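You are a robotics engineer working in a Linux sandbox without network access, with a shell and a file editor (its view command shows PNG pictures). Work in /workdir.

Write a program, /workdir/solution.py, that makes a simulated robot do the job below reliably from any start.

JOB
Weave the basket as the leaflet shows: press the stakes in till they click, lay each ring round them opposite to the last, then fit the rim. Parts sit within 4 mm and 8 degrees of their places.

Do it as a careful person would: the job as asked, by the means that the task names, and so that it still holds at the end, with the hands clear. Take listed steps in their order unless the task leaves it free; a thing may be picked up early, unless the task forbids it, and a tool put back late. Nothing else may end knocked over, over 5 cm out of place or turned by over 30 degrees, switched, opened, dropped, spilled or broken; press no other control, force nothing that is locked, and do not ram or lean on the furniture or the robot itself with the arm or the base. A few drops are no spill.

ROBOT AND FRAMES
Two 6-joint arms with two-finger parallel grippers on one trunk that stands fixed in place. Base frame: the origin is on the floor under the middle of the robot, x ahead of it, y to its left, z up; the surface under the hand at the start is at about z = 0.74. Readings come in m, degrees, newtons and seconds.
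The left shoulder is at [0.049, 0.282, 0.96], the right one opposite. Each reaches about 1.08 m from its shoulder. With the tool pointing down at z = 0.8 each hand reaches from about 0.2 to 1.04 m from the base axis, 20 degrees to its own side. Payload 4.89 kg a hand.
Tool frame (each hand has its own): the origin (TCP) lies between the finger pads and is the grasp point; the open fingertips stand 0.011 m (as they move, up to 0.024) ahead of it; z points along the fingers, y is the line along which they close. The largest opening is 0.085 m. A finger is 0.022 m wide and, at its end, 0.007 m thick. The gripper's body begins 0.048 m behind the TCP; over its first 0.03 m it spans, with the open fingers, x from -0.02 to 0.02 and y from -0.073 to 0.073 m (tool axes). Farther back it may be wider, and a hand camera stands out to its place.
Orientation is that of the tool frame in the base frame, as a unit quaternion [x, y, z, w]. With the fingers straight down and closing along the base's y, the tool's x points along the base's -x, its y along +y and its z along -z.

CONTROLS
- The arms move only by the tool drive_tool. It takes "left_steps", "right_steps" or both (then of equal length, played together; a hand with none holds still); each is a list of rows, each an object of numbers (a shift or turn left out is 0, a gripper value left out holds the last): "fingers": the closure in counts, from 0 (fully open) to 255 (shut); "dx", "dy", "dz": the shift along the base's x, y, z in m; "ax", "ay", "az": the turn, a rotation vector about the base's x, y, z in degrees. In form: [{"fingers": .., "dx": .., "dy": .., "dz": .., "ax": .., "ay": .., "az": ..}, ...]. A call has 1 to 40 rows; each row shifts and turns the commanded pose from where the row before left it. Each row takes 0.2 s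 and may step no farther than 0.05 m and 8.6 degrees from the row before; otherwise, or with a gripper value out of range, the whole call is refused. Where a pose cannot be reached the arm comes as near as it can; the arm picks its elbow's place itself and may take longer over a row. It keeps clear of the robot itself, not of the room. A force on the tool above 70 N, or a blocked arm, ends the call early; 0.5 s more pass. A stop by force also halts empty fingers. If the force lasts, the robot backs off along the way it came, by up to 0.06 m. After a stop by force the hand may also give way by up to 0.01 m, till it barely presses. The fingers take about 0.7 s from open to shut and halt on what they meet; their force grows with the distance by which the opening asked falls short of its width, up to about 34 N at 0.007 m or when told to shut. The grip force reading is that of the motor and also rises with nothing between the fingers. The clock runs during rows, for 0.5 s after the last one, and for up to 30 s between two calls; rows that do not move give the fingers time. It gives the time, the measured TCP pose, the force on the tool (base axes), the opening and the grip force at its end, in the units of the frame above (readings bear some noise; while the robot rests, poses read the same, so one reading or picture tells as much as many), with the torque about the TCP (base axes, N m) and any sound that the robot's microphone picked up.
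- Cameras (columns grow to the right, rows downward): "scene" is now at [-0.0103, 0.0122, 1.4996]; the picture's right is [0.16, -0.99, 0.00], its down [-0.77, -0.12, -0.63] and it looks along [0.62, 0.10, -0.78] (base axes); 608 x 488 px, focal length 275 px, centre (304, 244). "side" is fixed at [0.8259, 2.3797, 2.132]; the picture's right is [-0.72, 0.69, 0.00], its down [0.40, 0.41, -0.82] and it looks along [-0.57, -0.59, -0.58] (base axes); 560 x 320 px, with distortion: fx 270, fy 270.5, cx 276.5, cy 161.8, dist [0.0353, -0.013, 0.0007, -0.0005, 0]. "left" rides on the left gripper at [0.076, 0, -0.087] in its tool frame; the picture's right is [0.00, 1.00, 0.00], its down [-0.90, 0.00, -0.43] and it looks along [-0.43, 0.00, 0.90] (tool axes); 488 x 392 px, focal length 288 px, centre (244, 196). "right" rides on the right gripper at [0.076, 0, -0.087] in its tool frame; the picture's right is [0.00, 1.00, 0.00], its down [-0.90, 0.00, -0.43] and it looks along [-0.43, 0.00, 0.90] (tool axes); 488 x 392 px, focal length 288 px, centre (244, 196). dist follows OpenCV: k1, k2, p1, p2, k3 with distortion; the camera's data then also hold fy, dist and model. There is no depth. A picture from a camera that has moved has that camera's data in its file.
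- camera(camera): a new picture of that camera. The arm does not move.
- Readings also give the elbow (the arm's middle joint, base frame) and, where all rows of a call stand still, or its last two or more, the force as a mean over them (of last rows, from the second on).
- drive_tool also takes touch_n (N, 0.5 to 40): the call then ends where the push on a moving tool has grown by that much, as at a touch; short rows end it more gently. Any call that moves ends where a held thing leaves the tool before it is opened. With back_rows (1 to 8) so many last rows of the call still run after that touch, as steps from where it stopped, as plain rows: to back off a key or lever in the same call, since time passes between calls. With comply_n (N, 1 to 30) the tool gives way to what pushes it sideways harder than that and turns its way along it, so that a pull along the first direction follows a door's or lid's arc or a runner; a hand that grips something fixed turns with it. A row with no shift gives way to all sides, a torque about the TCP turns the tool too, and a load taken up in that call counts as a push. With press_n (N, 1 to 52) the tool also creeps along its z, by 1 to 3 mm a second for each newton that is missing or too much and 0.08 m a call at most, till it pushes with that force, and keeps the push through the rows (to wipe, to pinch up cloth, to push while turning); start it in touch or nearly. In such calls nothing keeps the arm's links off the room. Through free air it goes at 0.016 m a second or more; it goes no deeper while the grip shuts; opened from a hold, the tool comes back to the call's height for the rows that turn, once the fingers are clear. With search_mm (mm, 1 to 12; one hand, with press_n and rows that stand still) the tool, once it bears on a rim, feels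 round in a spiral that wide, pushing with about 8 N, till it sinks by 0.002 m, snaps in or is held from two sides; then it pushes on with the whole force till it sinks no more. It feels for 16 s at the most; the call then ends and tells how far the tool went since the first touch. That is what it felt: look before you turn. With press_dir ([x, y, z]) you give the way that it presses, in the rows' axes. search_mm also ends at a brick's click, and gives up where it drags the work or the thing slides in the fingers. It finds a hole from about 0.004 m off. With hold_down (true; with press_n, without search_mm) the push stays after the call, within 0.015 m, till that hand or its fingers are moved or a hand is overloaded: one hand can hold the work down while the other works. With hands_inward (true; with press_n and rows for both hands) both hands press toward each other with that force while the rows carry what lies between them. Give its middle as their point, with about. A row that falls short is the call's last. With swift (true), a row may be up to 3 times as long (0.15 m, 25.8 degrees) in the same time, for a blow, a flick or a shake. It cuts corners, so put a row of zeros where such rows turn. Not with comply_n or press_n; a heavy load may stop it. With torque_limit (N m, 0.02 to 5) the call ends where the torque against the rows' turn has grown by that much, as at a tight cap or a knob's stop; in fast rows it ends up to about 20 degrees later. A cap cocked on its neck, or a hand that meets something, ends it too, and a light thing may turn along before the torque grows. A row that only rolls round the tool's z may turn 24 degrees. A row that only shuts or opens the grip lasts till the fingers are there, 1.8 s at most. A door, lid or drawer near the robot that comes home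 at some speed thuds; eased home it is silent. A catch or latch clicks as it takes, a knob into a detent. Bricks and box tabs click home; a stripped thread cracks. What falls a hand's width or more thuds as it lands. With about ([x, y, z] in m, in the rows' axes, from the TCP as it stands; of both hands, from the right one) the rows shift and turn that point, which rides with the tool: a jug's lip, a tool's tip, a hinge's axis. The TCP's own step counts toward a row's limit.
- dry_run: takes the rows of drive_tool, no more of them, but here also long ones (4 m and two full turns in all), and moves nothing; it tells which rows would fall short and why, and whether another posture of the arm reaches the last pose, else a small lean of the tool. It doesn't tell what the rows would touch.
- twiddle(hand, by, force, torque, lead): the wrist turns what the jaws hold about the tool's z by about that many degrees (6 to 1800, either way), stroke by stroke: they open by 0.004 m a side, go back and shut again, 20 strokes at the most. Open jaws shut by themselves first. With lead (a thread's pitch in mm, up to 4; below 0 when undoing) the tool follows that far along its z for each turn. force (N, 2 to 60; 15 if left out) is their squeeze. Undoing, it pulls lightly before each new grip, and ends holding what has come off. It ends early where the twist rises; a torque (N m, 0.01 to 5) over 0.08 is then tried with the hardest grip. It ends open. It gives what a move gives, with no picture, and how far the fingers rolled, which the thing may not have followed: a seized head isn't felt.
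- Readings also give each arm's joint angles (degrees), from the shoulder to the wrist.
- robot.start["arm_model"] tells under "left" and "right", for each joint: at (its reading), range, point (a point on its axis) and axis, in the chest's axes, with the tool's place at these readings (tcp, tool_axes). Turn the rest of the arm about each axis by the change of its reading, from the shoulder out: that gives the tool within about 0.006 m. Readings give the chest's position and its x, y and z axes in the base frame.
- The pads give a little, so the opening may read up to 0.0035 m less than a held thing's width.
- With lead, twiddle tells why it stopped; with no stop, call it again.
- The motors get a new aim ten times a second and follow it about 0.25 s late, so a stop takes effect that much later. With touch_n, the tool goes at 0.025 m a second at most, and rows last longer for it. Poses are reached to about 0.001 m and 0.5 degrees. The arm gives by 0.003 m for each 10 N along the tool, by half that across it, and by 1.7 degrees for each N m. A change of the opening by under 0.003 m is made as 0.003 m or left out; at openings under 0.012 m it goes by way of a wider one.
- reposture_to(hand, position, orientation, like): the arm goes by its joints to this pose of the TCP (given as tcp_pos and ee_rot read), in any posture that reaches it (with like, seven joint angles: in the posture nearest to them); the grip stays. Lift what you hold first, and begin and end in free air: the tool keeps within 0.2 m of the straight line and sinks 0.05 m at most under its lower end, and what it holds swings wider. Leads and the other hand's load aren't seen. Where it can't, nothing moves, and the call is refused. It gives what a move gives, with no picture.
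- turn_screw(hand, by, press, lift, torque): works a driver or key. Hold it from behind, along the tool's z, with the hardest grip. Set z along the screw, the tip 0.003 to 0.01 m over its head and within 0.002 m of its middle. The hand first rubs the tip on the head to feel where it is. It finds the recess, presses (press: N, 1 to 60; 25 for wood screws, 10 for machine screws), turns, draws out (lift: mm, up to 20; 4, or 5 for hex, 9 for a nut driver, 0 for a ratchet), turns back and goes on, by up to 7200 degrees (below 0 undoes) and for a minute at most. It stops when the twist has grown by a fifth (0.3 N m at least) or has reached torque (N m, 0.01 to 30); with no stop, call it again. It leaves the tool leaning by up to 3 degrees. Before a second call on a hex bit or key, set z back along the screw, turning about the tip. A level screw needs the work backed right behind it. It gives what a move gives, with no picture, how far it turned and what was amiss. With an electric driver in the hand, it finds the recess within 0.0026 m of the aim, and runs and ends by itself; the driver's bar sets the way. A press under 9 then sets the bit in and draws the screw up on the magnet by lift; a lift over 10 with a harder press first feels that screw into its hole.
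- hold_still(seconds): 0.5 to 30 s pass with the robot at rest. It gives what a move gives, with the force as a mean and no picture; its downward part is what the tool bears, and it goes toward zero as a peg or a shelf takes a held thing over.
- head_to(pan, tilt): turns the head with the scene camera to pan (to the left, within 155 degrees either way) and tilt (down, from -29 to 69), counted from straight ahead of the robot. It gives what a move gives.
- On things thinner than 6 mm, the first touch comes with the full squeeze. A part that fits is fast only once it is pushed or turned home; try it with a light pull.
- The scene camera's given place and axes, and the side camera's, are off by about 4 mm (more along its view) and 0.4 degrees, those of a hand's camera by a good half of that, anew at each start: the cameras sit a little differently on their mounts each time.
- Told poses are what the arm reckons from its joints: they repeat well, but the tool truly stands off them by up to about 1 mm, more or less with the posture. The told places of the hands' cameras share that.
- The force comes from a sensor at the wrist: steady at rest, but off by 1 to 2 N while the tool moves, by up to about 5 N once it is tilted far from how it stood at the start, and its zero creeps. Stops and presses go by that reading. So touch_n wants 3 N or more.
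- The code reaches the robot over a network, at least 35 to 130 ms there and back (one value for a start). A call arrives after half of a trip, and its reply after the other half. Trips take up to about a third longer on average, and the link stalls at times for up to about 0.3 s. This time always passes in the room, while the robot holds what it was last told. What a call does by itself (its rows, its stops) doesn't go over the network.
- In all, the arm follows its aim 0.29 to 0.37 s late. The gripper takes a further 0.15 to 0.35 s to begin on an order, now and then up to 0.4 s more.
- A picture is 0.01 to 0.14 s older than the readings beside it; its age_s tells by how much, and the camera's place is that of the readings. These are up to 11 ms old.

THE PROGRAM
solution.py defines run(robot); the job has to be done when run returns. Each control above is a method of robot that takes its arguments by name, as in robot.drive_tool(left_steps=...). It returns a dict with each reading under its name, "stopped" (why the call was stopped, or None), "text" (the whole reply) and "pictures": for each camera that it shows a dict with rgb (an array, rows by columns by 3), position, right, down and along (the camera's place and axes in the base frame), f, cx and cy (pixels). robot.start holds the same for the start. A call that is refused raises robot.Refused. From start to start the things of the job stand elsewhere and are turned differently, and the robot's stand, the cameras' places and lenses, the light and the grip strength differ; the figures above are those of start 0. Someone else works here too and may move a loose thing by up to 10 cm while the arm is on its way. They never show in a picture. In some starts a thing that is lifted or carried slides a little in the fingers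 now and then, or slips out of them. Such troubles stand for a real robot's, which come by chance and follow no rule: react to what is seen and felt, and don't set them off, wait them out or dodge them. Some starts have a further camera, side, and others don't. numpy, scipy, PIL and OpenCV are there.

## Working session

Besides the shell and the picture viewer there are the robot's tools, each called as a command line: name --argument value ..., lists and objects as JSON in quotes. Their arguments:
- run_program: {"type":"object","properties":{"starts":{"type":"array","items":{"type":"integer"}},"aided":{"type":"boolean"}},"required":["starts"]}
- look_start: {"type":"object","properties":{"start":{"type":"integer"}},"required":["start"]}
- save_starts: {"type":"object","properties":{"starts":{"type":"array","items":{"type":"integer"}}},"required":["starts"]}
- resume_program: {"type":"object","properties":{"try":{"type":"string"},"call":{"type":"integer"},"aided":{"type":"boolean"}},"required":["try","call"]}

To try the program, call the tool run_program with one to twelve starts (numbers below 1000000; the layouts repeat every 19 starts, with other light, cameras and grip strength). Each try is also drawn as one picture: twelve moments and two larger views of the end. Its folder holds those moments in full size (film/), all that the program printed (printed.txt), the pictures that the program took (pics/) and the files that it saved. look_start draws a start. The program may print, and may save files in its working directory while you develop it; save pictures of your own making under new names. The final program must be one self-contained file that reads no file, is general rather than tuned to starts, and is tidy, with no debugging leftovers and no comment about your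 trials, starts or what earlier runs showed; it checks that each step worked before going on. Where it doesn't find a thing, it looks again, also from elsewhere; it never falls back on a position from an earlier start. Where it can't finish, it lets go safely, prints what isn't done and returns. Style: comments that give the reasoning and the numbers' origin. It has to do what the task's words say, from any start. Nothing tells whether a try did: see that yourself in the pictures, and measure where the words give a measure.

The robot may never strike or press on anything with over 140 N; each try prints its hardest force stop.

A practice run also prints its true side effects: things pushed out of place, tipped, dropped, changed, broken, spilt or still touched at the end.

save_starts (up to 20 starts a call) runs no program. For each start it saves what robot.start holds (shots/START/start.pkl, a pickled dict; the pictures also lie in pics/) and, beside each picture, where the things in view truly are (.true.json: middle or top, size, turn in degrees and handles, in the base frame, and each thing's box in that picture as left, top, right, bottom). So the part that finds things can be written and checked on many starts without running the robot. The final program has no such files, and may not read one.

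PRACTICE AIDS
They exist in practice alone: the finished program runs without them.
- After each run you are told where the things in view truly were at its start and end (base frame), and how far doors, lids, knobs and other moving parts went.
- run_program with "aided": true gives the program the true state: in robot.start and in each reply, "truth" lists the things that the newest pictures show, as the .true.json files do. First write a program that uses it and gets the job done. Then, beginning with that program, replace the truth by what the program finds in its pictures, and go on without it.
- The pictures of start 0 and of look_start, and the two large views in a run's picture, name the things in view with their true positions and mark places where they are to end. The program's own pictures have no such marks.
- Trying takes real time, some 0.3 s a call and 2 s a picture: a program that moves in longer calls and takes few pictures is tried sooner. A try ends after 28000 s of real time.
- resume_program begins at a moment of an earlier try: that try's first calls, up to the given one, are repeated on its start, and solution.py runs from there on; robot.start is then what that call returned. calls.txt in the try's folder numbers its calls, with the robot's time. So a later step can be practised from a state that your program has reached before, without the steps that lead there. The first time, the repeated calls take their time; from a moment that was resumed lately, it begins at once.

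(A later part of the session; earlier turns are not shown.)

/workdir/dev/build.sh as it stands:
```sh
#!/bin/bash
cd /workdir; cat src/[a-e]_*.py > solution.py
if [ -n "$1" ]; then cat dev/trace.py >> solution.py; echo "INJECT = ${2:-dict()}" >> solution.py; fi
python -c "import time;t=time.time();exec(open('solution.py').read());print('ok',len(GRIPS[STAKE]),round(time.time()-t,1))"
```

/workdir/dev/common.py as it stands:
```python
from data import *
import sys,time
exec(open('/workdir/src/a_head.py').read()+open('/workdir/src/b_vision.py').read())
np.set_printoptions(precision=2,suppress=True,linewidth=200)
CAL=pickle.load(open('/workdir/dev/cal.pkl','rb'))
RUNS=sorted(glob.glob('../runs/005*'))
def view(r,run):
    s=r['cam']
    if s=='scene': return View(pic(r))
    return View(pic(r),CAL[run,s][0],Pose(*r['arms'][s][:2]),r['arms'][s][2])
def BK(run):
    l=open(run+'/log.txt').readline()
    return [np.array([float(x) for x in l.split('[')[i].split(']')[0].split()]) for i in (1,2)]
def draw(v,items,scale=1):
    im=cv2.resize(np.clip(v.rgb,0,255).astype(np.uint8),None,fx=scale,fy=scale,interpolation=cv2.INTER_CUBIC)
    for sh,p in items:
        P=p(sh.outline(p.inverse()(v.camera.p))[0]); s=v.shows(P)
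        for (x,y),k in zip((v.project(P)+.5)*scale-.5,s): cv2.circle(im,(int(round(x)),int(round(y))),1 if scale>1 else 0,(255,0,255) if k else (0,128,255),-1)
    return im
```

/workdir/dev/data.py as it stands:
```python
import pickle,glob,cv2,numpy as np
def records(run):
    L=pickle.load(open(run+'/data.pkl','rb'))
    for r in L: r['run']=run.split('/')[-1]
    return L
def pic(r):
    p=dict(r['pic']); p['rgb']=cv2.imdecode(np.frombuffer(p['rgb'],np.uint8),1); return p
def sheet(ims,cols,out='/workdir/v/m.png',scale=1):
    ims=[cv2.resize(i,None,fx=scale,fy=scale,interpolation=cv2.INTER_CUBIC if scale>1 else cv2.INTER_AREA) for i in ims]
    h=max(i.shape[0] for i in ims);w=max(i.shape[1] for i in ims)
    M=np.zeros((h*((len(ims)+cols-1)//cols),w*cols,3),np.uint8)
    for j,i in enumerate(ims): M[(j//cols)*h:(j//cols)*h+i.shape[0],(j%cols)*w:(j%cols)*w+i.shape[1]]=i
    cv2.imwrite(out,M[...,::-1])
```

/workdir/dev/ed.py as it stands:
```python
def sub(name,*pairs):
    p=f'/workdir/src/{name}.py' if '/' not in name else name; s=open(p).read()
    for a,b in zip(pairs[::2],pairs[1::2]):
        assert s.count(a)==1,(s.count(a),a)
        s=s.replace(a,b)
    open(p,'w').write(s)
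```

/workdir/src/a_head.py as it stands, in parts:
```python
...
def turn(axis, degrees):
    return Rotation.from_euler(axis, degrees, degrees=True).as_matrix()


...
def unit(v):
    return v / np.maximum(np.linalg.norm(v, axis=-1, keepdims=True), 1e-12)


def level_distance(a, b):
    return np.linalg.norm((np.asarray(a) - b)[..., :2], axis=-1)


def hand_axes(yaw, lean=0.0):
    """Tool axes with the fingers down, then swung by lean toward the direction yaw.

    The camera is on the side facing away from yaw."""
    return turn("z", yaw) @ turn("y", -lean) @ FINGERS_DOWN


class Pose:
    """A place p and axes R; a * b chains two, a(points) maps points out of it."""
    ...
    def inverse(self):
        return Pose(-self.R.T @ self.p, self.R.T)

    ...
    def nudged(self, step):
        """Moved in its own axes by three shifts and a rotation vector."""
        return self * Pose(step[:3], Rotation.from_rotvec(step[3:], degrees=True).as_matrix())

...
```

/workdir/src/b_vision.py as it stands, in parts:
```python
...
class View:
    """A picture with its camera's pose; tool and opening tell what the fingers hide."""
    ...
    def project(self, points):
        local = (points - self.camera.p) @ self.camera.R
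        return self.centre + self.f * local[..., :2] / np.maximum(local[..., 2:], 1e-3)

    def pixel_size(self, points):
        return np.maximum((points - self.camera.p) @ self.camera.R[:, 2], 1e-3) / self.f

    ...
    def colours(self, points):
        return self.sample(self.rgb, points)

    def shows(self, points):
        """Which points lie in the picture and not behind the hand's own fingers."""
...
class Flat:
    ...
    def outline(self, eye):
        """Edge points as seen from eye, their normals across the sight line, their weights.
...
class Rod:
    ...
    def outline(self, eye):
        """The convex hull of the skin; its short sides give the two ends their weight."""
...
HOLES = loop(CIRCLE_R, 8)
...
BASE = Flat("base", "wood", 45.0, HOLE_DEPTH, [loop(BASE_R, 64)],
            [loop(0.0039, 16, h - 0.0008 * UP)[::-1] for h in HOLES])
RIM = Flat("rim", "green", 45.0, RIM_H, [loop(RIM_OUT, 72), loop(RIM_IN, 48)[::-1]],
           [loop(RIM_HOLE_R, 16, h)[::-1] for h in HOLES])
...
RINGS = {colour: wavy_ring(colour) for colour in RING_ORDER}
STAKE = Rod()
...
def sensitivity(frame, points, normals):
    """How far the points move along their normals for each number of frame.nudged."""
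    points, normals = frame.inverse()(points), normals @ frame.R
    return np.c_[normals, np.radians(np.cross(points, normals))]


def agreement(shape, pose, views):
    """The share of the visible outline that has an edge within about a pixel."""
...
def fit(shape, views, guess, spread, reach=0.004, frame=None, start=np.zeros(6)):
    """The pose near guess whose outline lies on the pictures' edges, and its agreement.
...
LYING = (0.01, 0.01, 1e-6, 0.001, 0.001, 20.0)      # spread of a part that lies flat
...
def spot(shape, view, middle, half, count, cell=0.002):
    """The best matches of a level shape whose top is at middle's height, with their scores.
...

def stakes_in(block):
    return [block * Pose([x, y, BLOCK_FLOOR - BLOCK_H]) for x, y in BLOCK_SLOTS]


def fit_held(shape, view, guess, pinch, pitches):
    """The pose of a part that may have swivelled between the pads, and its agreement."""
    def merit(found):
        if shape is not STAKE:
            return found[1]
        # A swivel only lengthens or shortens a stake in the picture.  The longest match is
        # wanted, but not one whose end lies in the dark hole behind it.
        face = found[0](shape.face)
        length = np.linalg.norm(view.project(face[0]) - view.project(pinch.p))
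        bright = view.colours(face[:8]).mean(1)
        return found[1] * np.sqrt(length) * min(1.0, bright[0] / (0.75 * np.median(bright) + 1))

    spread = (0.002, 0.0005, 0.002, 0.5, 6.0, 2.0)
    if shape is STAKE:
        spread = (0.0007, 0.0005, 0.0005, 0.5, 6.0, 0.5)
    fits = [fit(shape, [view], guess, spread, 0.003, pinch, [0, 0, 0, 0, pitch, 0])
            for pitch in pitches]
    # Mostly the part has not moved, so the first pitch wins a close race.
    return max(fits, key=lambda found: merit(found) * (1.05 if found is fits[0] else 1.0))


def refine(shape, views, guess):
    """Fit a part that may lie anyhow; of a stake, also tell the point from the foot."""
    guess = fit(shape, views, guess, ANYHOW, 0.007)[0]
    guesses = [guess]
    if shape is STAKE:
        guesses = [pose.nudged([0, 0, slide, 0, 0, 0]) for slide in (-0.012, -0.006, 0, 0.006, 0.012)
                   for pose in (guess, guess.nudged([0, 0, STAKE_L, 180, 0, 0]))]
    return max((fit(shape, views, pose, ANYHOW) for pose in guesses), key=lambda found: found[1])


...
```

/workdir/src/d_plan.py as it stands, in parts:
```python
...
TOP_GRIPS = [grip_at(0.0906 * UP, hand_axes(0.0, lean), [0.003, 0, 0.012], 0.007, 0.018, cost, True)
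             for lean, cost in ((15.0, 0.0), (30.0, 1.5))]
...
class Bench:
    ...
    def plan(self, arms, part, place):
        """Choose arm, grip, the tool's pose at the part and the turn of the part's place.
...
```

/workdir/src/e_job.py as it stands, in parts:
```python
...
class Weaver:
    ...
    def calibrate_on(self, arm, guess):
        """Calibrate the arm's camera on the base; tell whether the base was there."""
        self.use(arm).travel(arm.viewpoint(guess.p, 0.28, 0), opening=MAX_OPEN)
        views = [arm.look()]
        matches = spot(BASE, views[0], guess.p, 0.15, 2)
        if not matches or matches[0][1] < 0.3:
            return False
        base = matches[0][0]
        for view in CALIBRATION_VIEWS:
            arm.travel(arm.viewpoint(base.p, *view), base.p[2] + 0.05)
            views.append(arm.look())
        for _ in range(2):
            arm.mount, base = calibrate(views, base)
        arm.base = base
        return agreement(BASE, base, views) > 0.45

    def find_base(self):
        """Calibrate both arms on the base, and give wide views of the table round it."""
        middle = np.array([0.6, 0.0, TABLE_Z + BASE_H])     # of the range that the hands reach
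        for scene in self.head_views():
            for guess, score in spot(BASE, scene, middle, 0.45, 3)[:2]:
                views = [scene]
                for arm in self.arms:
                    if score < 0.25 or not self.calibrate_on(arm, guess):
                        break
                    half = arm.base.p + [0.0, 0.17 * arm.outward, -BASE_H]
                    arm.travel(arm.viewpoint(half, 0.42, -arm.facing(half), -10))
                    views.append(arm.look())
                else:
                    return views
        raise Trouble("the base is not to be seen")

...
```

View /workdir/v/m.png

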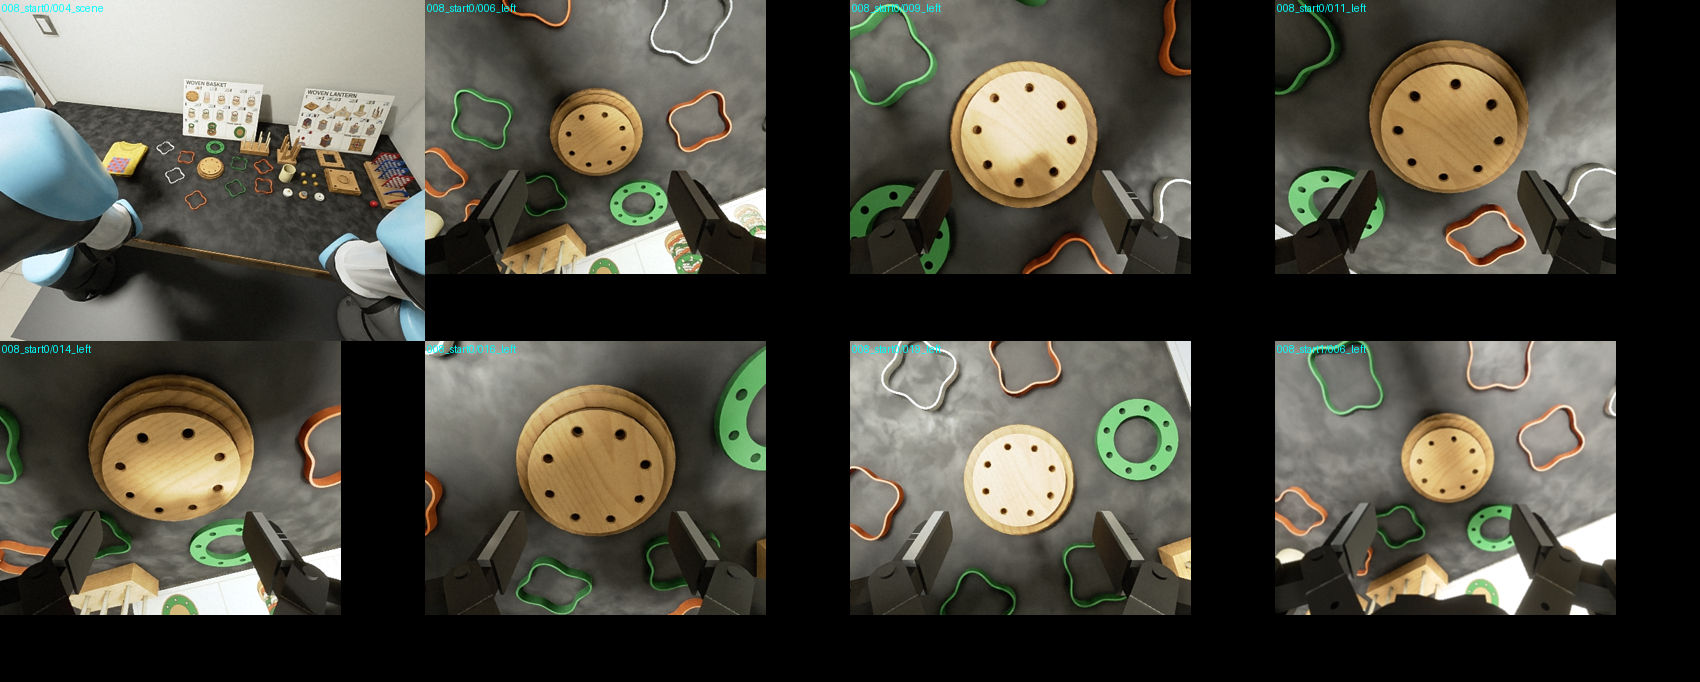

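```bash
cd /workdir/dev && cat > c2.py <<'E'
from data import *
import sys,time
exec(''.join(open(f'/workdir/src/{n}.py').read() for n in 'a_head b_vision c_arm d_plan e_job'.split()))
np.set_printoptions(precision=3,suppress=True,linewidth=200)
SH={s.name:s for s in [STAKE,RIM,*RINGS.values()]}
def recs(run): return records(run if '/' in run else '/workdir/runs/'+run)
def V(r): return View(pic(r),r['mount'],Pose(*r['tool']),r['width'])
def draw(v,items,scale=1):
    im=cv2.resize(np.clip(v.rgb,0,255).astype(np.uint8),None,fx=scale,fy=scale,interpolation=cv2.INTER_CUBIC)
    for j,(sh,p) in enumerate(items):
        P=p(sh.outline(p.inverse()(v.camera.p))[0]); s=v.shows(P)
        for (x,y),k in zip((v.project(P)+.5)*scale-.5,s): cv2.circle(im,(int(round(x)),int(round(y))),1 if scale>1 else 0,((255,0,255) if j==0 else (255,0,0)) if k else (0,128,255),-1)
    return im
E
cat > t_b.py <<'E'
import common
from c2 import *
for run in common.RUNS:
    B,K=common.BK(run)
    C=[r for r in records(run) if r['tag']=='cal']
    for k in (0,6):
        out=[]
        for r in (C[k],C[k+4]):
            v=View(pic(r),np.zeros(6),Pose(*r['arms'][r['cam']][:2]))
            out.append([(int(level_distance(p.p,B)*1000),int(p.yaw),int(100*s),int(100*agreement(BASE,p,[v]))) for p,s in spot(BASE,v,B+[.008,-.008,0],.15,3)])
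        print(run[-7:],*out)
E
python t_b.py
```

```text
_start1 [(3, 0, 26, 59), (218, 20, 10, 26), (162, -27, 3, 15)] [(6, -13, 4, 16), (155, -31, 4, 15), (210, -2, 3, 15)]
_start1 [(4, 6, 6, 28), (206, -29, 6, 22), (24, 1, 5, 18)] [(13, -19, 4, 18), (160, -24, 3, 16), (128, -18, 1, 5)]
start13 [(0, 0, 34, 84), (193, -26, 4, 14), (133, 4, 0, 1)] [(165, -30, 5, 16), (10, -6, 3, 14), (209, 5, 2, 9)]
start13 [(208, -3, 6, 22), (23, -1, 3, 13), (133, -21, 3, 13)] [(9, -29, 5, 22), (212, -16, 4, 15), (135, -21, 0, 0)]
start14 [(5, 0, 40, 88), (132, -21, 3, 14), (133, 12, 1, 7)] [(12, 13, 5, 20), (130, -22, 0, 1)]
start14 [(205, 2, 8, 28), (3, 7, 7, 26), (26, 1, 5, 18)] [(13, -18, 5, 20), (155, -25, 3, 12), (143, 7, 1, 5)]
_start5 [(2, 0, 32, 86), (195, -26, 5, 19), (133, 14, 1, 5)] [(9, 15, 5, 20), (161, -4, 2, 9), (167, 2, 0, 1)]
_start5 [(198, 22, 5, 19), (16, 0, 4, 13), (177, -3, 3, 14)] [(167, -4, 4, 21), (12, -20, 3, 12), (164, 7, 0, 2)]
_start7 [(0, 0, 36, 88), (193, -26, 4, 18), (145, -7, 0, 0)] [(10, 13, 5, 19), (154, -17, 0, 3), (131, -20, 0, 1)]
_start7 [(207, 1, 8, 30), (4, -7, 8, 28), (173, 0, 4, 15)] [(160, -5, 7, 23), (10, -13, 5, 20), (126, -15, 3, 12)]
_start8 [(2, 0, 40, 91), (133, 17, 3, 17), (140, -5, 0, 3)] [(12, -18, 5, 19), (16, -23, 3, 17), (128, 6, 0, 4)]
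_start8 [(19, 19, 7, 24), (5, 8, 5, 20), (205, 0, 4, 15)] [(15, -20, 5, 19), (138, 21, 2, 9), (124, 0, 0, 3)]
```

```bash
cd /workdir && PYTHONPATH=dev python - <<'E'
from ed import sub
sub('b_vision','''def stakes_in(block):''','''def base_by_holes(view, guess):
    """The base within 4 cm of guess, found by its eight dark holes, and its agreement.

    From close by its outline alone misleads, for the step under it shows more clearly."""
    points, rgb, _ = view.plan(guess.p, 0.08, 0.001)
    dark = np.sqrt(cv2.morphologyEx(rgb.mean(2), cv2.MORPH_BLACKHAT, np.ones((11, 11))))
    yaws = np.arange(-20.0, 23.0, 2.5)
    scores = np.array([
        sum(np.roll(dark, step, (0, 1))
            for step in np.int32(np.round(-1000 * HOLES @ turn("z", yaw)[:2].T)))
        for yaw in yaws])[:, 40:-40, 40:-40]
    best, *at = np.unravel_index(scores.argmax(), scores.shape)
    return fit(BASE, [view], Pose(points[at[0] + 40, at[1] + 40], turn("z", yaws[best])), LYING)


def stakes_in(block):''')
sub('e_job','''        matches = spot(BASE, views[0], guess.p, 0.15, 2)
        if not matches or matches[0][1] < 0.3:
            return False
        base = matches[0][0]
''','''        base, quality = base_by_holes(views[0], guess)
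        if quality < 0.4:
            return False
''','''            for guess, score in spot(BASE, scene, middle, 0.45, 3)[:2]:''','''            for guess, score in spot(BASE, scene, middle, 0.45, 5)[:2]:''','score < 0.25 or','score < 0.15 or')
E
cd dev; sed -i 's/for p,s in spot(BASE,v,B+\[.008,-.008,0\],.15,3)\]/for p,s in [base_by_holes(v,Pose(B+[.018,-.018,0])),base_by_holes(v,Pose(B+[.0,-.13,0]))]]/' t_b.py; python t_b.py; ./build.sh dev
```

```text
_start1 [(4, 0, 59, 59), (160, -3, 16, 16)] [(3, 0, 45, 45), (97, 3, 16, 16)]
_start1 [(0, 0, 74, 74), (142, -13, 22, 22)] [(1, 0, 78, 78), (120, -6, 16, 16)]
start13 [(0, 0, 83, 83), (165, -1, 10, 10)] [(0, 0, 54, 54), (94, 9, 16, 16)]
start13 [(1, 0, 65, 65), (94, -6, 20, 20)] [(2, 0, 66, 66), (120, -6, 13, 13)]
start14 [(5, 0, 88, 88), (175, 1, 16, 16)] [(4, 0, 93, 93), (105, 7, 11, 11)]
start14 [(1, 0, 77, 77), (144, 4, 20, 20)] [(1, 0, 90, 90), (93, 3, 13, 13)]
_start5 [(2, 0, 87, 87), (134, 6, 33, 33)] [(2, 0, 64, 64), (120, 7, 5, 5)]
_start5 [(1, 0, 69, 69), (135, -13, 20, 20)] [(2, 0, 68, 68), (132, -2, 20, 20)]
_start7 [(0, 0, 88, 88), (167, 1, 23, 23)] [(0, 0, 70, 70), (114, 4, 11, 11)]
_start7 [(0, 0, 84, 84), (143, -13, 23, 23)] [(0, 0, 87, 87), (93, 4, 19, 19)]
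_start8 [(2, 0, 91, 91), (138, 2, 29, 29)] [(1, 0, 83, 83), (101, 1, 19, 19)]
_start8 [(2, 0, 71, 71), (141, 5, 19, 19)] [(1, 0, 74, 74), (96, 0, 15, 15)]
ok 753 0.4
```

run_program --starts '[0,1,5]' --aided true

```text
start 0: the program ran to its end; ended at 1152 s after 556 calls; force stops 0; side effects: none; picture: runs/009_start0/film.png
truly, at the start (base frame, m): orange wavy ring middle [0.413, 0.153, 0.745], turned -90.0 degrees; orange wavy ring middle [0.54, -0.148, 0.745], turned -45.0 degrees; white wavy ring middle [0.708, 0.388, 0.745], turned -82.0 degrees; green wavy ring middle [0.66, -0.022, 0.745], turned -52.0 degrees; green wavy ring middle [0.505, -0.016, 0.745], turned -96.0 degrees; white wavy ring middle [0.531, 0.283, 0.745], turned -3.0 degrees; orange wavy ring middle [0.66, -0.147, 0.745], turned -97.0 degrees; orange wavy ring middle [0.66, 0.257, 0.745], turned -45.0 degrees; basket rim middle [0.76, 0.117, 0.744], turned -80.0 degrees; rolled paper stake middle [0.758, -0.038, 0.802], turned 90.0 degrees; rolled paper stake middle [0.758, -0.078, 0.802], turned 90.0 degrees; rolled paper stake middle [0.758, -0.118, 0.802], turned 90.0 degrees; rolled paper stake middle [0.758, -0.158, 0.801], turned 90.0 degrees; rolled paper stake middle [0.802, -0.038, 0.802], turned 90.0 degrees; rolled paper stake middle [0.802, -0.077, 0.802], turned 90.0 degrees; rolled paper stake middle [0.802, -0.117, 0.802], turned 90.0 degrees
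truly, at the end (base frame, m): orange wavy ring middle [0.607, 0.118, 0.783], turned -46.0 degrees; orange wavy ring middle [0.607, 0.116, 0.773], turned -90.0 degrees; white wavy ring middle [0.605, 0.118, 0.822], turned -134.0 degrees; green wavy ring middle [0.606, 0.118, 0.813], turned -90.0 degrees; green wavy ring middle [0.606, 0.118, 0.803], turned -46.0 degrees; white wavy ring middle [0.606, 0.118, 0.793], turned -90.0 degrees; orange wavy ring middle [0.606, 0.118, 0.832], turned -180.0 degrees; orange wavy ring middle [0.605, 0.118, 0.842], turned -45.0 degrees; basket rim middle [0.605, 0.118, 0.851], turned -90.0 degrees; rolled paper stake middle [0.578, 0.146, 0.812], turned 74.0 degrees; rolled paper stake middle [0.634, 0.089, 0.812], turned 177.0 degrees; rolled paper stake middle [0.634, 0.146, 0.812], turned 105.0 degrees; rolled paper stake middle [0.646, 0.117, 0.812], turned 60.0 degrees; rolled paper stake middle [0.606, 0.158, 0.812], turned 119.0 degrees; rolled paper stake middle [0.566, 0.118, 0.812], turned 105.0 degrees; rolled paper stake middle [0.577, 0.09, 0.812], turned 15.0 degrees
Done: eight stakes clicked in; eight rings and the rim seen in their places.
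{'pick': 20, 'measure': 32, 'set_aside': 1, 'seek': 4, 'hunt': 17} cpu 64

start 1: the program ran to its end; ended at 1831 s after 910 calls; force stops 1, the hardest at 70 N; side effects: none; picture: runs/009_start1/film.png
truly, at the start (base frame, m): orange wavy ring middle [0.575, 0.146, 0.745], turned -78.0 degrees; orange wavy ring middle [0.59, -0.248, 0.745], turned -45.0 degrees; white wavy ring middle [0.71, 0.283, 0.745], turned -83.0 degrees; green wavy ring middle [0.71, -0.122, 0.745], turned -52.0 degrees; green wavy ring middle [0.493, -0.026, 0.745], turned -67.0 degrees; white wavy ring middle [0.59, 0.282, 0.745], turned -38.0 degrees; orange wavy ring middle [0.715, -0.25, 0.745], turned -97.0 degrees; orange wavy ring middle [0.71, 0.157, 0.745], turned -45.0 degrees; basket rim middle [0.81, 0.017, 0.744], turned -80.0 degrees; rolled paper stake middle [0.808, -0.138, 0.802], turned 90.0 degrees; rolled paper stake middle [0.808, -0.178, 0.802], turned 90.0 degrees; rolled paper stake middle [0.808, -0.218, 0.802], turned 90.0 degrees; rolled paper stake middle [0.808, -0.258, 0.801], turned 90.0 degrees; rolled paper stake middle [0.852, -0.138, 0.802], turned 90.0 degrees; rolled paper stake middle [0.852, -0.177, 0.802], turned 90.0 degrees; rolled paper stake middle [0.852, -0.217, 0.802], turned 90.0 degrees
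truly, at the end (base frame, m): orange wavy ring middle [0.575, 0.146, 0.745], turned -78.0 degrees; orange wavy ring middle [0.59, -0.248, 0.745], turned -45.0 degrees; white wavy ring middle [0.71, 0.283, 0.745], turned -83.0 degrees; green wavy ring middle [0.71, -0.122, 0.745], turned -52.0 degrees; green wavy ring middle [0.493, -0.026, 0.745], turned -67.0 degrees; white wavy ring middle [0.59, 0.282, 0.745], turned -38.0 degrees; orange wavy ring middle [0.715, -0.25, 0.745], turned -97.0 degrees; orange wavy ring middle [0.71, 0.157, 0.745], turned -45.0 degrees; basket rim middle [0.81, 0.017, 0.744], turned -80.0 degrees; rolled paper stake middle [0.444, 0.094, 0.796], turned 135.0 degrees; rolled paper stake middle [0.628, 0.047, 0.812], turned 103.0 degrees; rolled paper stake middle [0.626, -0.126, 0.749], turned 77.0 degrees; rolled paper stake middle [0.626, -0.01, 0.812], turned -151.0 degrees; rolled paper stake middle [0.657, 0.058, 0.812], turned 58.0 degrees; rolled paper stake middle [0.616, 0.019, 0.812], turned 73.0 degrees; rolled paper stake middle [0.685, 0.045, 0.812], turned 89.0 degrees
Stopped: a stake would not go in its place.  Not fitted: stake, stake, stake, orange ring, orange ring, white ring, green ring, green ring, white ring, orange ring, orange ring, rim
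{'pick': 45, 'measure': 38, 'set_aside': 3, 'seek': 37, 'hunt': 56} cpu 196

start 5: the program ran to its end; ended at 2494 s after 1154 calls; force stops 0; side effects: none; picture: runs/009_start5/film.png
truly, at the start (base frame, m): orange wavy ring middle [0.669, 0.151, 0.745], turned -92.0 degrees; orange wavy ring middle [0.69, -0.247, 0.745], turned -45.0 degrees; white wavy ring middle [0.881, 0.291, 0.745], turned -93.0 degrees; green wavy ring middle [0.81, -0.122, 0.745], turned -52.0 degrees; green wavy ring middle [0.583, -0.048, 0.745], turned -111.0 degrees; white wavy ring middle [0.69, 0.283, 0.745], turned -38.0 degrees; orange wavy ring middle [0.81, -0.247, 0.745], turned -97.0 degrees; orange wavy ring middle [0.834, 0.17, 0.745], turned 13.0 degrees; basket rim middle [0.895, 0.021, 0.744], turned -80.0 degrees; rolled paper stake middle [0.908, -0.137, 0.802], turned 90.0 degrees; rolled paper stake middle [0.908, -0.177, 0.802], turned 90.0 degrees; rolled paper stake middle [0.952, -0.137, 0.802], turned 90.0 degrees; coin cell middle [0.67, -0.427, 0.756], turned -90.0 degrees; paper shade middle [0.76, -0.352, 0.775], turned -90.0 degrees; tea light body middle [0.67, -0.497, 0.747], turned -90.0 degrees; gold bead middle [0.74, -0.442, 0.749], turned 90.0 degrees
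truly, at the end (base frame, m): orange wavy ring middle [0.669, 0.151, 0.745], turned -92.0 degrees; orange wavy ring middle [0.69, -0.247, 0.745], turned -45.0 degrees; white wavy ring middle [0.881, 0.291, 0.745], turned -93.0 degrees; green wavy ring middle [0.81, -0.122, 0.745], turned -52.0 degrees; green wavy ring middle [0.583, -0.048, 0.745], turned -111.0 degrees; white wavy ring middle [0.69, 0.283, 0.745], turned -38.0 degrees; orange wavy ring middle [0.81, -0.247, 0.745], turned -97.0 degrees; orange wavy ring middle [0.834, 0.17, 0.745], turned 13.0 degrees; basket rim middle [0.895, 0.021, 0.744], turned -80.0 degrees; rolled paper stake middle [0.491, 0.066, 0.743], turned 117.0 degrees; rolled paper stake middle [0.728, 0.047, 0.812], turned 134.0 degrees; rolled paper stake middle [0.784, 0.046, 0.812], turned 89.0 degrees; rolled paper stake middle [0.756, 0.058, 0.812], turned -147.0 degrees; rolled paper stake middle [0.544, 0.039, 0.743], turned 179.0 degrees; rolled paper stake middle [0.526, 0.048, 0.747], turned 159.0 degrees; tea light body middle [0.67, -0.497, 0.747], turned -90.0 degrees
SLIPPED [ 0.7294 -0.6755  0.8391] 0.0
SLIPPED [ 0.7295 -0.6754  0.8428] 0.0
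SLIPPED [ 0.73   -0.6759  0.847 ] 0.0
SLIPPED [ 0.7293 -0.6753  0.8376] 0.0
Stopped: a stake is not to be found.  Not fitted: stake, stake, stake, orange ring, orange ring, white ring, green ring, green ring, white ring, orange ring, orange ring, rim
{'pick': 25, 'measure': 51, 'set_aside': 4, 'seek': 20, 'hunt': 80} cpu 222
```

```bash
cd /workdir; n=$(grep -n "set_aside" runs/009_start5/log.txt | head -1 | cut -d: -f1); head -$n runs/009_start5/log.txt | grep -v "look\|measure" | tail -52 | cut -c1-170
```

```text
>calibrate_on left P[0.7604 0.0237 0.768 ] y0 t0
<calibrate_on = True
>calibrate_on right P[0.7604 0.0237 0.768 ] y0 t0
<calibrate_on = True
>find_block (V13, V6)
<find_block = V14
base P[0.7554 0.0179 0.7679] y0 t0 block P[ 0.9301 -0.1967  0.7659] y0 t0 ['P[0.7557 0.0175 0.7679] y0 t0', 'P[0.755  0.0183 0.7678] y0 t0']
<orange ring [0.6697 0.1503 0.7499] t0 y-2>
<orange ring [ 0.6905 -0.2475  0.7499] t0 y-45>
<green ring [ 0.8112 -0.1213  0.7499] t0 y38>
<green ring [ 0.582  -0.0468  0.7499] t0 y-21>
<orange ring [ 0.8111 -0.2469  0.7499] t0 y-7>
<orange ring [0.8351 0.1702 0.7499] t0 y13>
<white ring [0.6967 0.2899 0.7499] t0 y-39>
<white ring [0.8816 0.292  0.7499] t0 y-3>
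<rim [0.8958 0.0215 0.7479] t0 y11>
>install <stake [ 0.9078 -0.1368  0.7994] t0 y0> P[-0.0283  0.0283 -0.012 ] y0 t0
  >pick <stake [ 0.9078 -0.1368  0.7994] t0 y0> P[-0.0283  0.0283 -0.012 ] y0 t0
    >plan = (right, G(pinch[0.003 0.    0.012] w0.007 c0.0 a15 h0.091 True), P[ 0.9076 -0.1367  0.8488] y-15 t165, P[0.7267 0.0466 0.7558] y30 t0)
    drive t80 right {'touch_n': 4} [ 0.908  -0.1372  0.8488] w 0.018 [-0.7, 0.7, -1.1]  
    drive t85 right {} [ 0.9075 -0.1371  0.8489] w 0.0068 [-0.4, 0.8, -0.4]  
  <pick = P[0.7267 0.0466 0.7558] y30 t0
  >press_in <stake [ 0.9078 -0.1368  0.7994] t0 y0> P[0.7267 0.0466 0.7558] y30 t0
    >lowest_way = (P[ 0.9075 -0.1371  0.8839] y-15 t165, P[0.7264 0.0466 0.8839] y30 t165)
      >fit_held = (P[0.7245 0.0466 0.7798] y30 t2, 0.558)
    drive t92 right {'touch_n': 5} [0.7267 0.0463 0.8751] w 0.0068 [-0.2, 1.5, -0.8]  
    drive t94 right {'touch_n': 5} [0.726  0.0463 0.8708] w 0.0068 [0.3, 1.1, 0.0] stopped in row 6 (right hand): the force 
      >fit_held = (P[0.7247 0.0458 0.7794] y30 t1, 0.576)
    drive t98 right {'touch_n': 5} [0.7262 0.0452 0.8752] w 0.0068 [-0.5, 1.7, -0.6]  
    drive t100 right {'touch_n': 5} [0.7263 0.0453 0.8706] w 0.0068 [0.0, 1.4, 0.0] stopped in row 7 (right hand): the force 
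      >fit_held = (P[0.7248 0.0457 0.7796] y30 t1, 0.568)
    drive t103 right {'touch_n': 5} [0.7274 0.0467 0.8745] w 0.0068 [0.7, 1.3, -0.4]  
    drive t105 right {'touch_n': 5} [0.7274 0.047  0.8708] w 0.0068 [0.4, 2.1, 0.1] stopped in row 6 (right hand): the force 
      >fit_held = (P[0.7249 0.0457 0.7795] y30 t2, 0.595)
    drive t109 right {'touch_n': 5} [0.725  0.0455 0.8753] w 0.0068 [0.3, 1.8, -0.1]  
    drive t110 right {'touch_n': 5} [0.725  0.0455 0.8707] w 0.0068 [0.4, 2.2, 0.8] stopped in row 7 (right hand): the force 
      >fit_held = (P[0.7245 0.0449 0.7792] y30 t1, 0.599)
    drive t114 right {'touch_n': 5} [0.7254 0.0475 0.8752] w 0.0068 [0.2, 1.5, -0.4]  
    drive t116 right {'touch_n': 5} [0.7255 0.0467 0.8705] w 0.0068 [0.3, 1.5, 0.6] stopped in row 7 (right hand): the force 
      >fit_held = (P[0.7342 0.0521 0.7807] y30 t6, 0.676)
    drive t120 right {'touch_n': 5} [0.7276 0.0455 0.874 ] w 0.0068 [0.0, 1.6, -0.6]  
    drive t122 right {'touch_n': 5} [0.7276 0.0445 0.8707] w 0.0068 [-0.9, 1.2, 0.3] stopped in row 6 (right hand): the force 
      >fit_held = (P[0.7252 0.0438 0.7796] y30 t1, 0.521)
    drive t125 right {'touch_n': 5} [0.7279 0.048  0.8751] w 0.0068 [-0.1, 1.1, -0.7]  
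    drive t127 right {'touch_n': 5} [0.7296 0.0468 0.8708] w 0.0068 [-0.1, 1.7, 0.2] stopped in row 7 (right hand): the force 
      >fit_held = (P[0.7252 0.0447 0.7802] y30 t3, 0.563)
    drive t131 right {'touch_n': 5} [0.7239 0.0448 0.8749] w 0.0068 [-0.5, 1.7, -0.5]  
    drive t133 right {'touch_n': 5} [0.724  0.0443 0.8707] w 0.0068 [-0.3, 1.6, 0.0] stopped in row 7 (right hand): the force 
  <press_in = False
  >set_aside <stake [ 0.9078 -0.1368  0.7994] t0 y0>
```

```bash
cd /workdir/dev && cat > t_ins.py <<'E'
from c2 import *
L=recs(sys.argv[1]); ims=[]
for n in range(int(sys.argv[2]),int(sys.argv[3])):
    r=L[n]
    if r['tag']!='look': continue
    v=V(r); T=[t for t in r['truth'] if 'stake' in t['name']]
    t=min(T,key=lambda t:np.linalg.norm(t['centre']-v.tool([.012,0,.046])))
    g=v.tool*TOP_GRIPS[0].held
    print(n,v.tool.p*1000,'yaw',round(v.tool.yaw,1),'nominal foot',g.p*1000,'true mid-nominal',g.inverse()(t['centre'])*1000-[0,0,55.5],t['tilt'],r['mount']*[1e3,1e3,1e3,1,1,1])
    ims.append(draw(v,[],4)[400:1000,876:1076])
sheet(ims,8)
E
python t_ins.py 009_start5 16 24; cd ..; for r in 0 1 5; do echo start $r; awk '/>press_in/{n=0;h=$0} />fit_held/{n++; if(n==1)f=$0} /<press_in/{sub(/.*> P/,"",h); sub(/ *>fit_held =/,"",f); print n,$3,h,f}' runs/009_start$r/log.txt; done
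```

```text
16 [727.1  47.5 882.8] yaw 30.0 nominal foot [727.05   47.577 779.832] true mid-nominal [ 0.419 -0.926 -0.33 ] 0 [ 0.318  0.261 -1.33   0.242  0.014 -0.043]
17 [725.5  46.4 882.4] yaw 29.7 nominal foot [728.587  47.604 779.486] true mid-nominal [-0.022  0.001  0.04 ] 2 [ 0.318  0.261 -1.33   0.242  0.014 -0.043]
18 [726.1  45.3 882.6] yaw 29.7 nominal foot [730.22   48.284 779.758] true mid-nominal [ 0.908 -0.215 -0.237] 3 [ 0.318  0.261 -1.33   0.242  0.014 -0.043]
19 [727.4  47.  882.6] yaw 29.7 nominal foot [733.032  49.961 779.829] true mid-nominal [-0.303 -0.318 -0.213] 3 [ 0.318  0.261 -1.33   0.242  0.014 -0.043]
20 [724.8  45.4 882.4] yaw 29.7 nominal foot [733.502  49.813 779.896] true mid-nominal [-0.178 -0.47  -0.143] 5 [ 0.318  0.261 -1.33   0.242  0.014 -0.043]
21 [725.4  46.3 882.5] yaw 30.1 nominal foot [734.754  51.471 780.088] true mid-nominal [0.366 0.127 0.666] 6 [ 0.318  0.261 -1.33   0.242  0.014 -0.043]
22 [727.5  44.5 882.4] yaw 29.8 nominal foot [727.489  44.432 779.432] true mid-nominal [ 0.093 -0.658  0.068] 1 [ 0.318  0.261 -1.33   0.242  0.014 -0.043]
23 [729.4  46.8 883. ] yaw 29.7 nominal foot [731.08   47.631 780.049] true mid-nominal [ 0.522 -0.569  0.449] 1 [ 0.318  0.261 -1.33   0.242  0.014 -0.043]
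start 0
1 True [0.5762 0.1465 0.756 ] y45 t0  (P[0.5777 0.1474 0.7808] y45 t0, 0.658)
8 False [0.6045 0.1582 0.756 ] y30 t0  (P[0.5971 0.1541 0.7807] y30 t6, 0.545)
2 True [0.6063 0.1574 0.7561] y15 t0  (P[0.5989 0.155  0.7793] y14 t5, 0.519)
4 True [0.566  0.1177 0.7561] y-15 t0  (P[0.5651 0.1179 0.7798] y-15 t1, 0.630)
1 True [0.6345 0.1455 0.7561] y-30 t0  (P[0.6357 0.1435 0.78  ] y-31 t1, 0.550)
1 True [0.5776 0.0893 0.7561] y-60 t0  (P[0.5778 0.0871 0.7807] y-60 t1, 0.624)
1 True [0.646  0.1172 0.7561] y-60 t0  (P[0.6454 0.1175 0.7807] y-60 t1, 0.602)
1 True [0.6058 0.0774 0.7561] y-30 t0  (P[0.6071 0.0771 0.781 ] y-30 t0, 0.627)
4 True [0.6341 0.089  0.7561] y105 t0  (P[0.6342 0.085  0.7795] y105 t2, 0.612)
start 1
8 False [0.6273 0.0455 0.7555] y30 t0  (P[0.6253 0.0451 0.7805] y30 t2, 0.557)
3 True [0.6268 0.0451 0.7555] y-30 t0  (P[0.6257 0.0459 0.7791] y-30 t1, 0.426)
2 True [0.6552 0.0567 0.7555] y-60 t0  (P[0.6554 0.059  0.7787] y-60 t1, 0.717)
1 True [0.6155 0.0173 0.7555] y60 t0  (P[0.6148 0.0172 0.778 ] y60 t1, 0.519)
8 False [0.6839 0.0454 0.7555] y-15 t0  (P[0.6936 0.0444 0.7815] y-15 t5, 0.537)
1 True [0.6839 0.0454 0.7555] y-15 t0  (P[0.6837 0.0468 0.7793] y-15 t1, 0.509)
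7 True [ 0.6271 -0.011   0.7555] y90 t0  (P[ 0.6279 -0.0124  0.7799] y90 t2, 0.458)
8 False [0.6955 0.017  0.7555] y90 t0  (P[0.6957 0.0147 0.7796] y90 t1, 0.551)
start 5
8 False [0.7267 0.0466 0.7558] y30 t0  (P[0.7245 0.0466 0.7798] y30 t2, 0.558)
8 True [0.7267 0.0466 0.7558] y30 t0  (P[0.725  0.0452 0.7802] y30 t1, 0.545)
8 False [0.755  0.0583 0.7558] y30 t0  (P[0.7529 0.0575 0.7799] y30 t2, 0.519)
7 True [0.7556 0.0575 0.7559] y15 t0  (P[0.7538 0.0563 0.7797] y15 t1, 0.571)
1 True [0.715  0.0183 0.7558] y60 t0  (P[0.7148 0.0187 0.7803] y60 t0, 0.685)
1 True [0.7833 0.0467 0.7558] y-15 t0  (P[0.782  0.0468 0.7806] y-15 t0, 0.545)
8 False [ 0.7268 -0.01    0.7558] y90 t0  (P[ 0.7274 -0.0315  0.782 ] y90 t14, 0.365)
2 True [ 0.7268 -0.01    0.7558] y90 t0  (P[ 0.7265 -0.0304  0.7817] y90 t13, 0.392)
8 False [0.795  0.0184 0.7558] y90 t0  (P[0.7943 0.0166 0.7793] y90 t1, 0.500)
```

View /workdir/v/m.png

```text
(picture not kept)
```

```bash
cd /workdir && PYTHONPATH=dev python - <<'E'
s=open('src/b_vision.py').read()
i=s.index('def fit_held'); j=s.index('def refine')
s=s[:i]+'''def held_flat(shape, view, guess, pinch):
    """The pose of a ring or rim that may have swivelled between the pads, or None."""
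    for pitches in ((0, 6, -6), range(-36, 37, 6)):
        pose, quality = max((fit(shape, [view], guess, (0.002, 0.0005, 0.002, 0.5, 6.0, 2.0), 0.003,
                                 pinch, [0, 0, 0, 0, pitch, 0]) for pitch in pitches),
                            key=lambda found: found[1])
        if quality > 0.55:
            return pose
    return None


def held_stake(view, guess, pinch):
    """The pose of a stake that may have swivelled between the pads, or None.

    Flat pads leave it no sideways play, so it only looks longer or shorter.  It may be
    lighter or darker than the base, so its end is taken to be a change of colour that
    has an even stretch before it."""
    foot = guess(STAKE.skin[:32])
    onward = unit(np.cross(pinch.R[:, 1], guess.p - view.camera.p))
    end = foot[(foot @ onward).argmax()]
    steps = np.arange(-80, 60) * view.pixel_size(end) / 2
    line = end + steps[:, None] * onward
    rgb = np.mean([view.colours(line + side * pinch.R[:, 1]) for side in (-0.001, 0, 0.001)], 0)
    change = np.linalg.norm(np.gradient(rgb, axis=0), axis=1) * 2 / (rgb[50:70].mean() + 40)
    merits = {i: (min(change[i], 0.1) - change[i - 20:i - 5].max()) / (1 + (steps[i] / 0.008) ** 2)
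              for i in range(20, len(steps) - 1) if change[i - 1] <= change[i] >= change[i + 1]}
    best = max(merits, key=merits.get)
    if merits[best] < 0.01:
        return None
    near = slice(best - 2, best + 3)
    seen = np.average(line[near], 0, change[near] ** 4)
    across, pose = unit(np.cross(pinch.R[:, 1], seen - view.camera.p)), guess
    for _ in range(3):
        now = pose(guess.inverse()(end))
        pitch = (seen - now) @ across / sensitivity(pinch, now[None], across[None])[0, 4]
        pose = pinch.nudged([0, 0, 0, 0, np.clip(pitch, -8, 8), 0]) * pinch.inverse() * pose
    return pose


'''+s[j:]
open('src/b_vision.py','w').write(s)
E
cd dev && cat > t_held.py <<'E'
import common
from c2 import *
f=lambda g,p: 'None' if p is None else f'{g.inverse()(p.p)[0]*1000:.1f}'
for run in common.RUNS:
    o=[]
    for r in records(run):
        if r['tag'] in('stake_lo','stake_hi'):
            v=common.view(r,run); v=View(pic(r),common.CAL[run,'right'][0],Pose(v.tool.p,v.tool.R),v.opening); g=v.tool*Pose([0,0,.1],hand_axes(0,15)).inverse()
            o.append(f(g,held_stake(v,g,v.tool*Pose([.003,0,.012])))+('/' if 'hi' in r['tag'] else '  '))
    print(run[-7:],''.join(o))
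for run in sorted(glob.glob('../runs/009*')):
    L=recs(run); o=[]; top=False; lines=open(run+'/log.txt').read().split('\n')
    for a,b in zip(lines,lines[1:]):
        if '>plan' in a: top='0.012] w0.007 c0.0 a15' in a
        if '>press_in' in a: o.append('|')
        if '>measure <stake' in a and top:
            v=V(L[int(b.split()[-1])]); g=v.tool*TOP_GRIPS[0].held; o.append(f(g,held_stake(v,g,v.tool*TOP_GRIPS[0].pinch)))
    print(run[-7:],*o)
E
python t_held.py
```

```text
_start1 -0.4/3.8  4.4/2.2  4.0/2.5  0.2/-17.7  -0.9/4.8  -0.1/4.7  -0.8/1.0  1.3/0.6  
start13 0.6/6.0  None/2.5  -1.7/3.0  0.0/5.6  4.0/1.0  1.2/5.0  -0.2/2.1  0.3/0.3  
start14 -1.3/2.9  -1.3/1.3  -1.0/2.9  -1.0/4.5  -0.1/2.1  -1.4/3.0  -0.2/4.4  0.2/2.5  
_start5 -0.0/5.3  -0.1/1.7  -0.8/4.1  -1.1/-0.7  -1.2/-0.5  0.3/5.3  -0.0/0.0  0.5/1.3  
_start7 3.0/4.0  0.1/2.8  0.2/0.2/7.2  0.1/1.5  0.1/0.4  -1.5/0.3  0.9/2.8  
_start8 -0.4/4.5  -0.6/2.2  0.1/5.6  3.2/2.2  -0.1/2.0  -0.0/2.5  -0.4/-0.4  3.0/4.1  
_start0 | 1.9 | 1.0 0.2 0.4 -0.0 0.4 8.7 0.1 None | 2.3 2.0 | | 0.6 | -2.5 | 0.7 | 1.5 |
_start1 | 0.6 0.1 -0.2 -0.1 -0.6 -0.7 -0.4 -0.4 | -18.4 -3.4 -1.5 | | 1.1 | 0.2 -0.5 0.1 -0.2 -0.3 -0.3 -0.6 -0.5 | -1.5 | -0.0 -0.1 -0.0 -0.2 -0.0 1.8 -0.3 | 0.4 0.9 0.9 0.3 0.3 4.4 -6.5 0.3
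_start5 | 0.6 0.5 0.5 0.3 0.4 0.5 -0.0 0.1 | -0.3 -0.5 -0.6 -0.6 -0.6 -0.9 -1.5 -1.4 | 1.3 1.1 1.0 0.7 0.6 0.7 0.6 0.5 | 0.7 -0.3 -0.7 -0.5 -0.6 -1.1 1.5 | | -1.2 | -2.0 0.5 0.5 0.5 0.4 -0.4 2.2 0.0 | | | | | -1.0 0.7 | -0.6 -0.6 -0.4 -0.1 -0.2 -4.3 -0.1 -0.5
```

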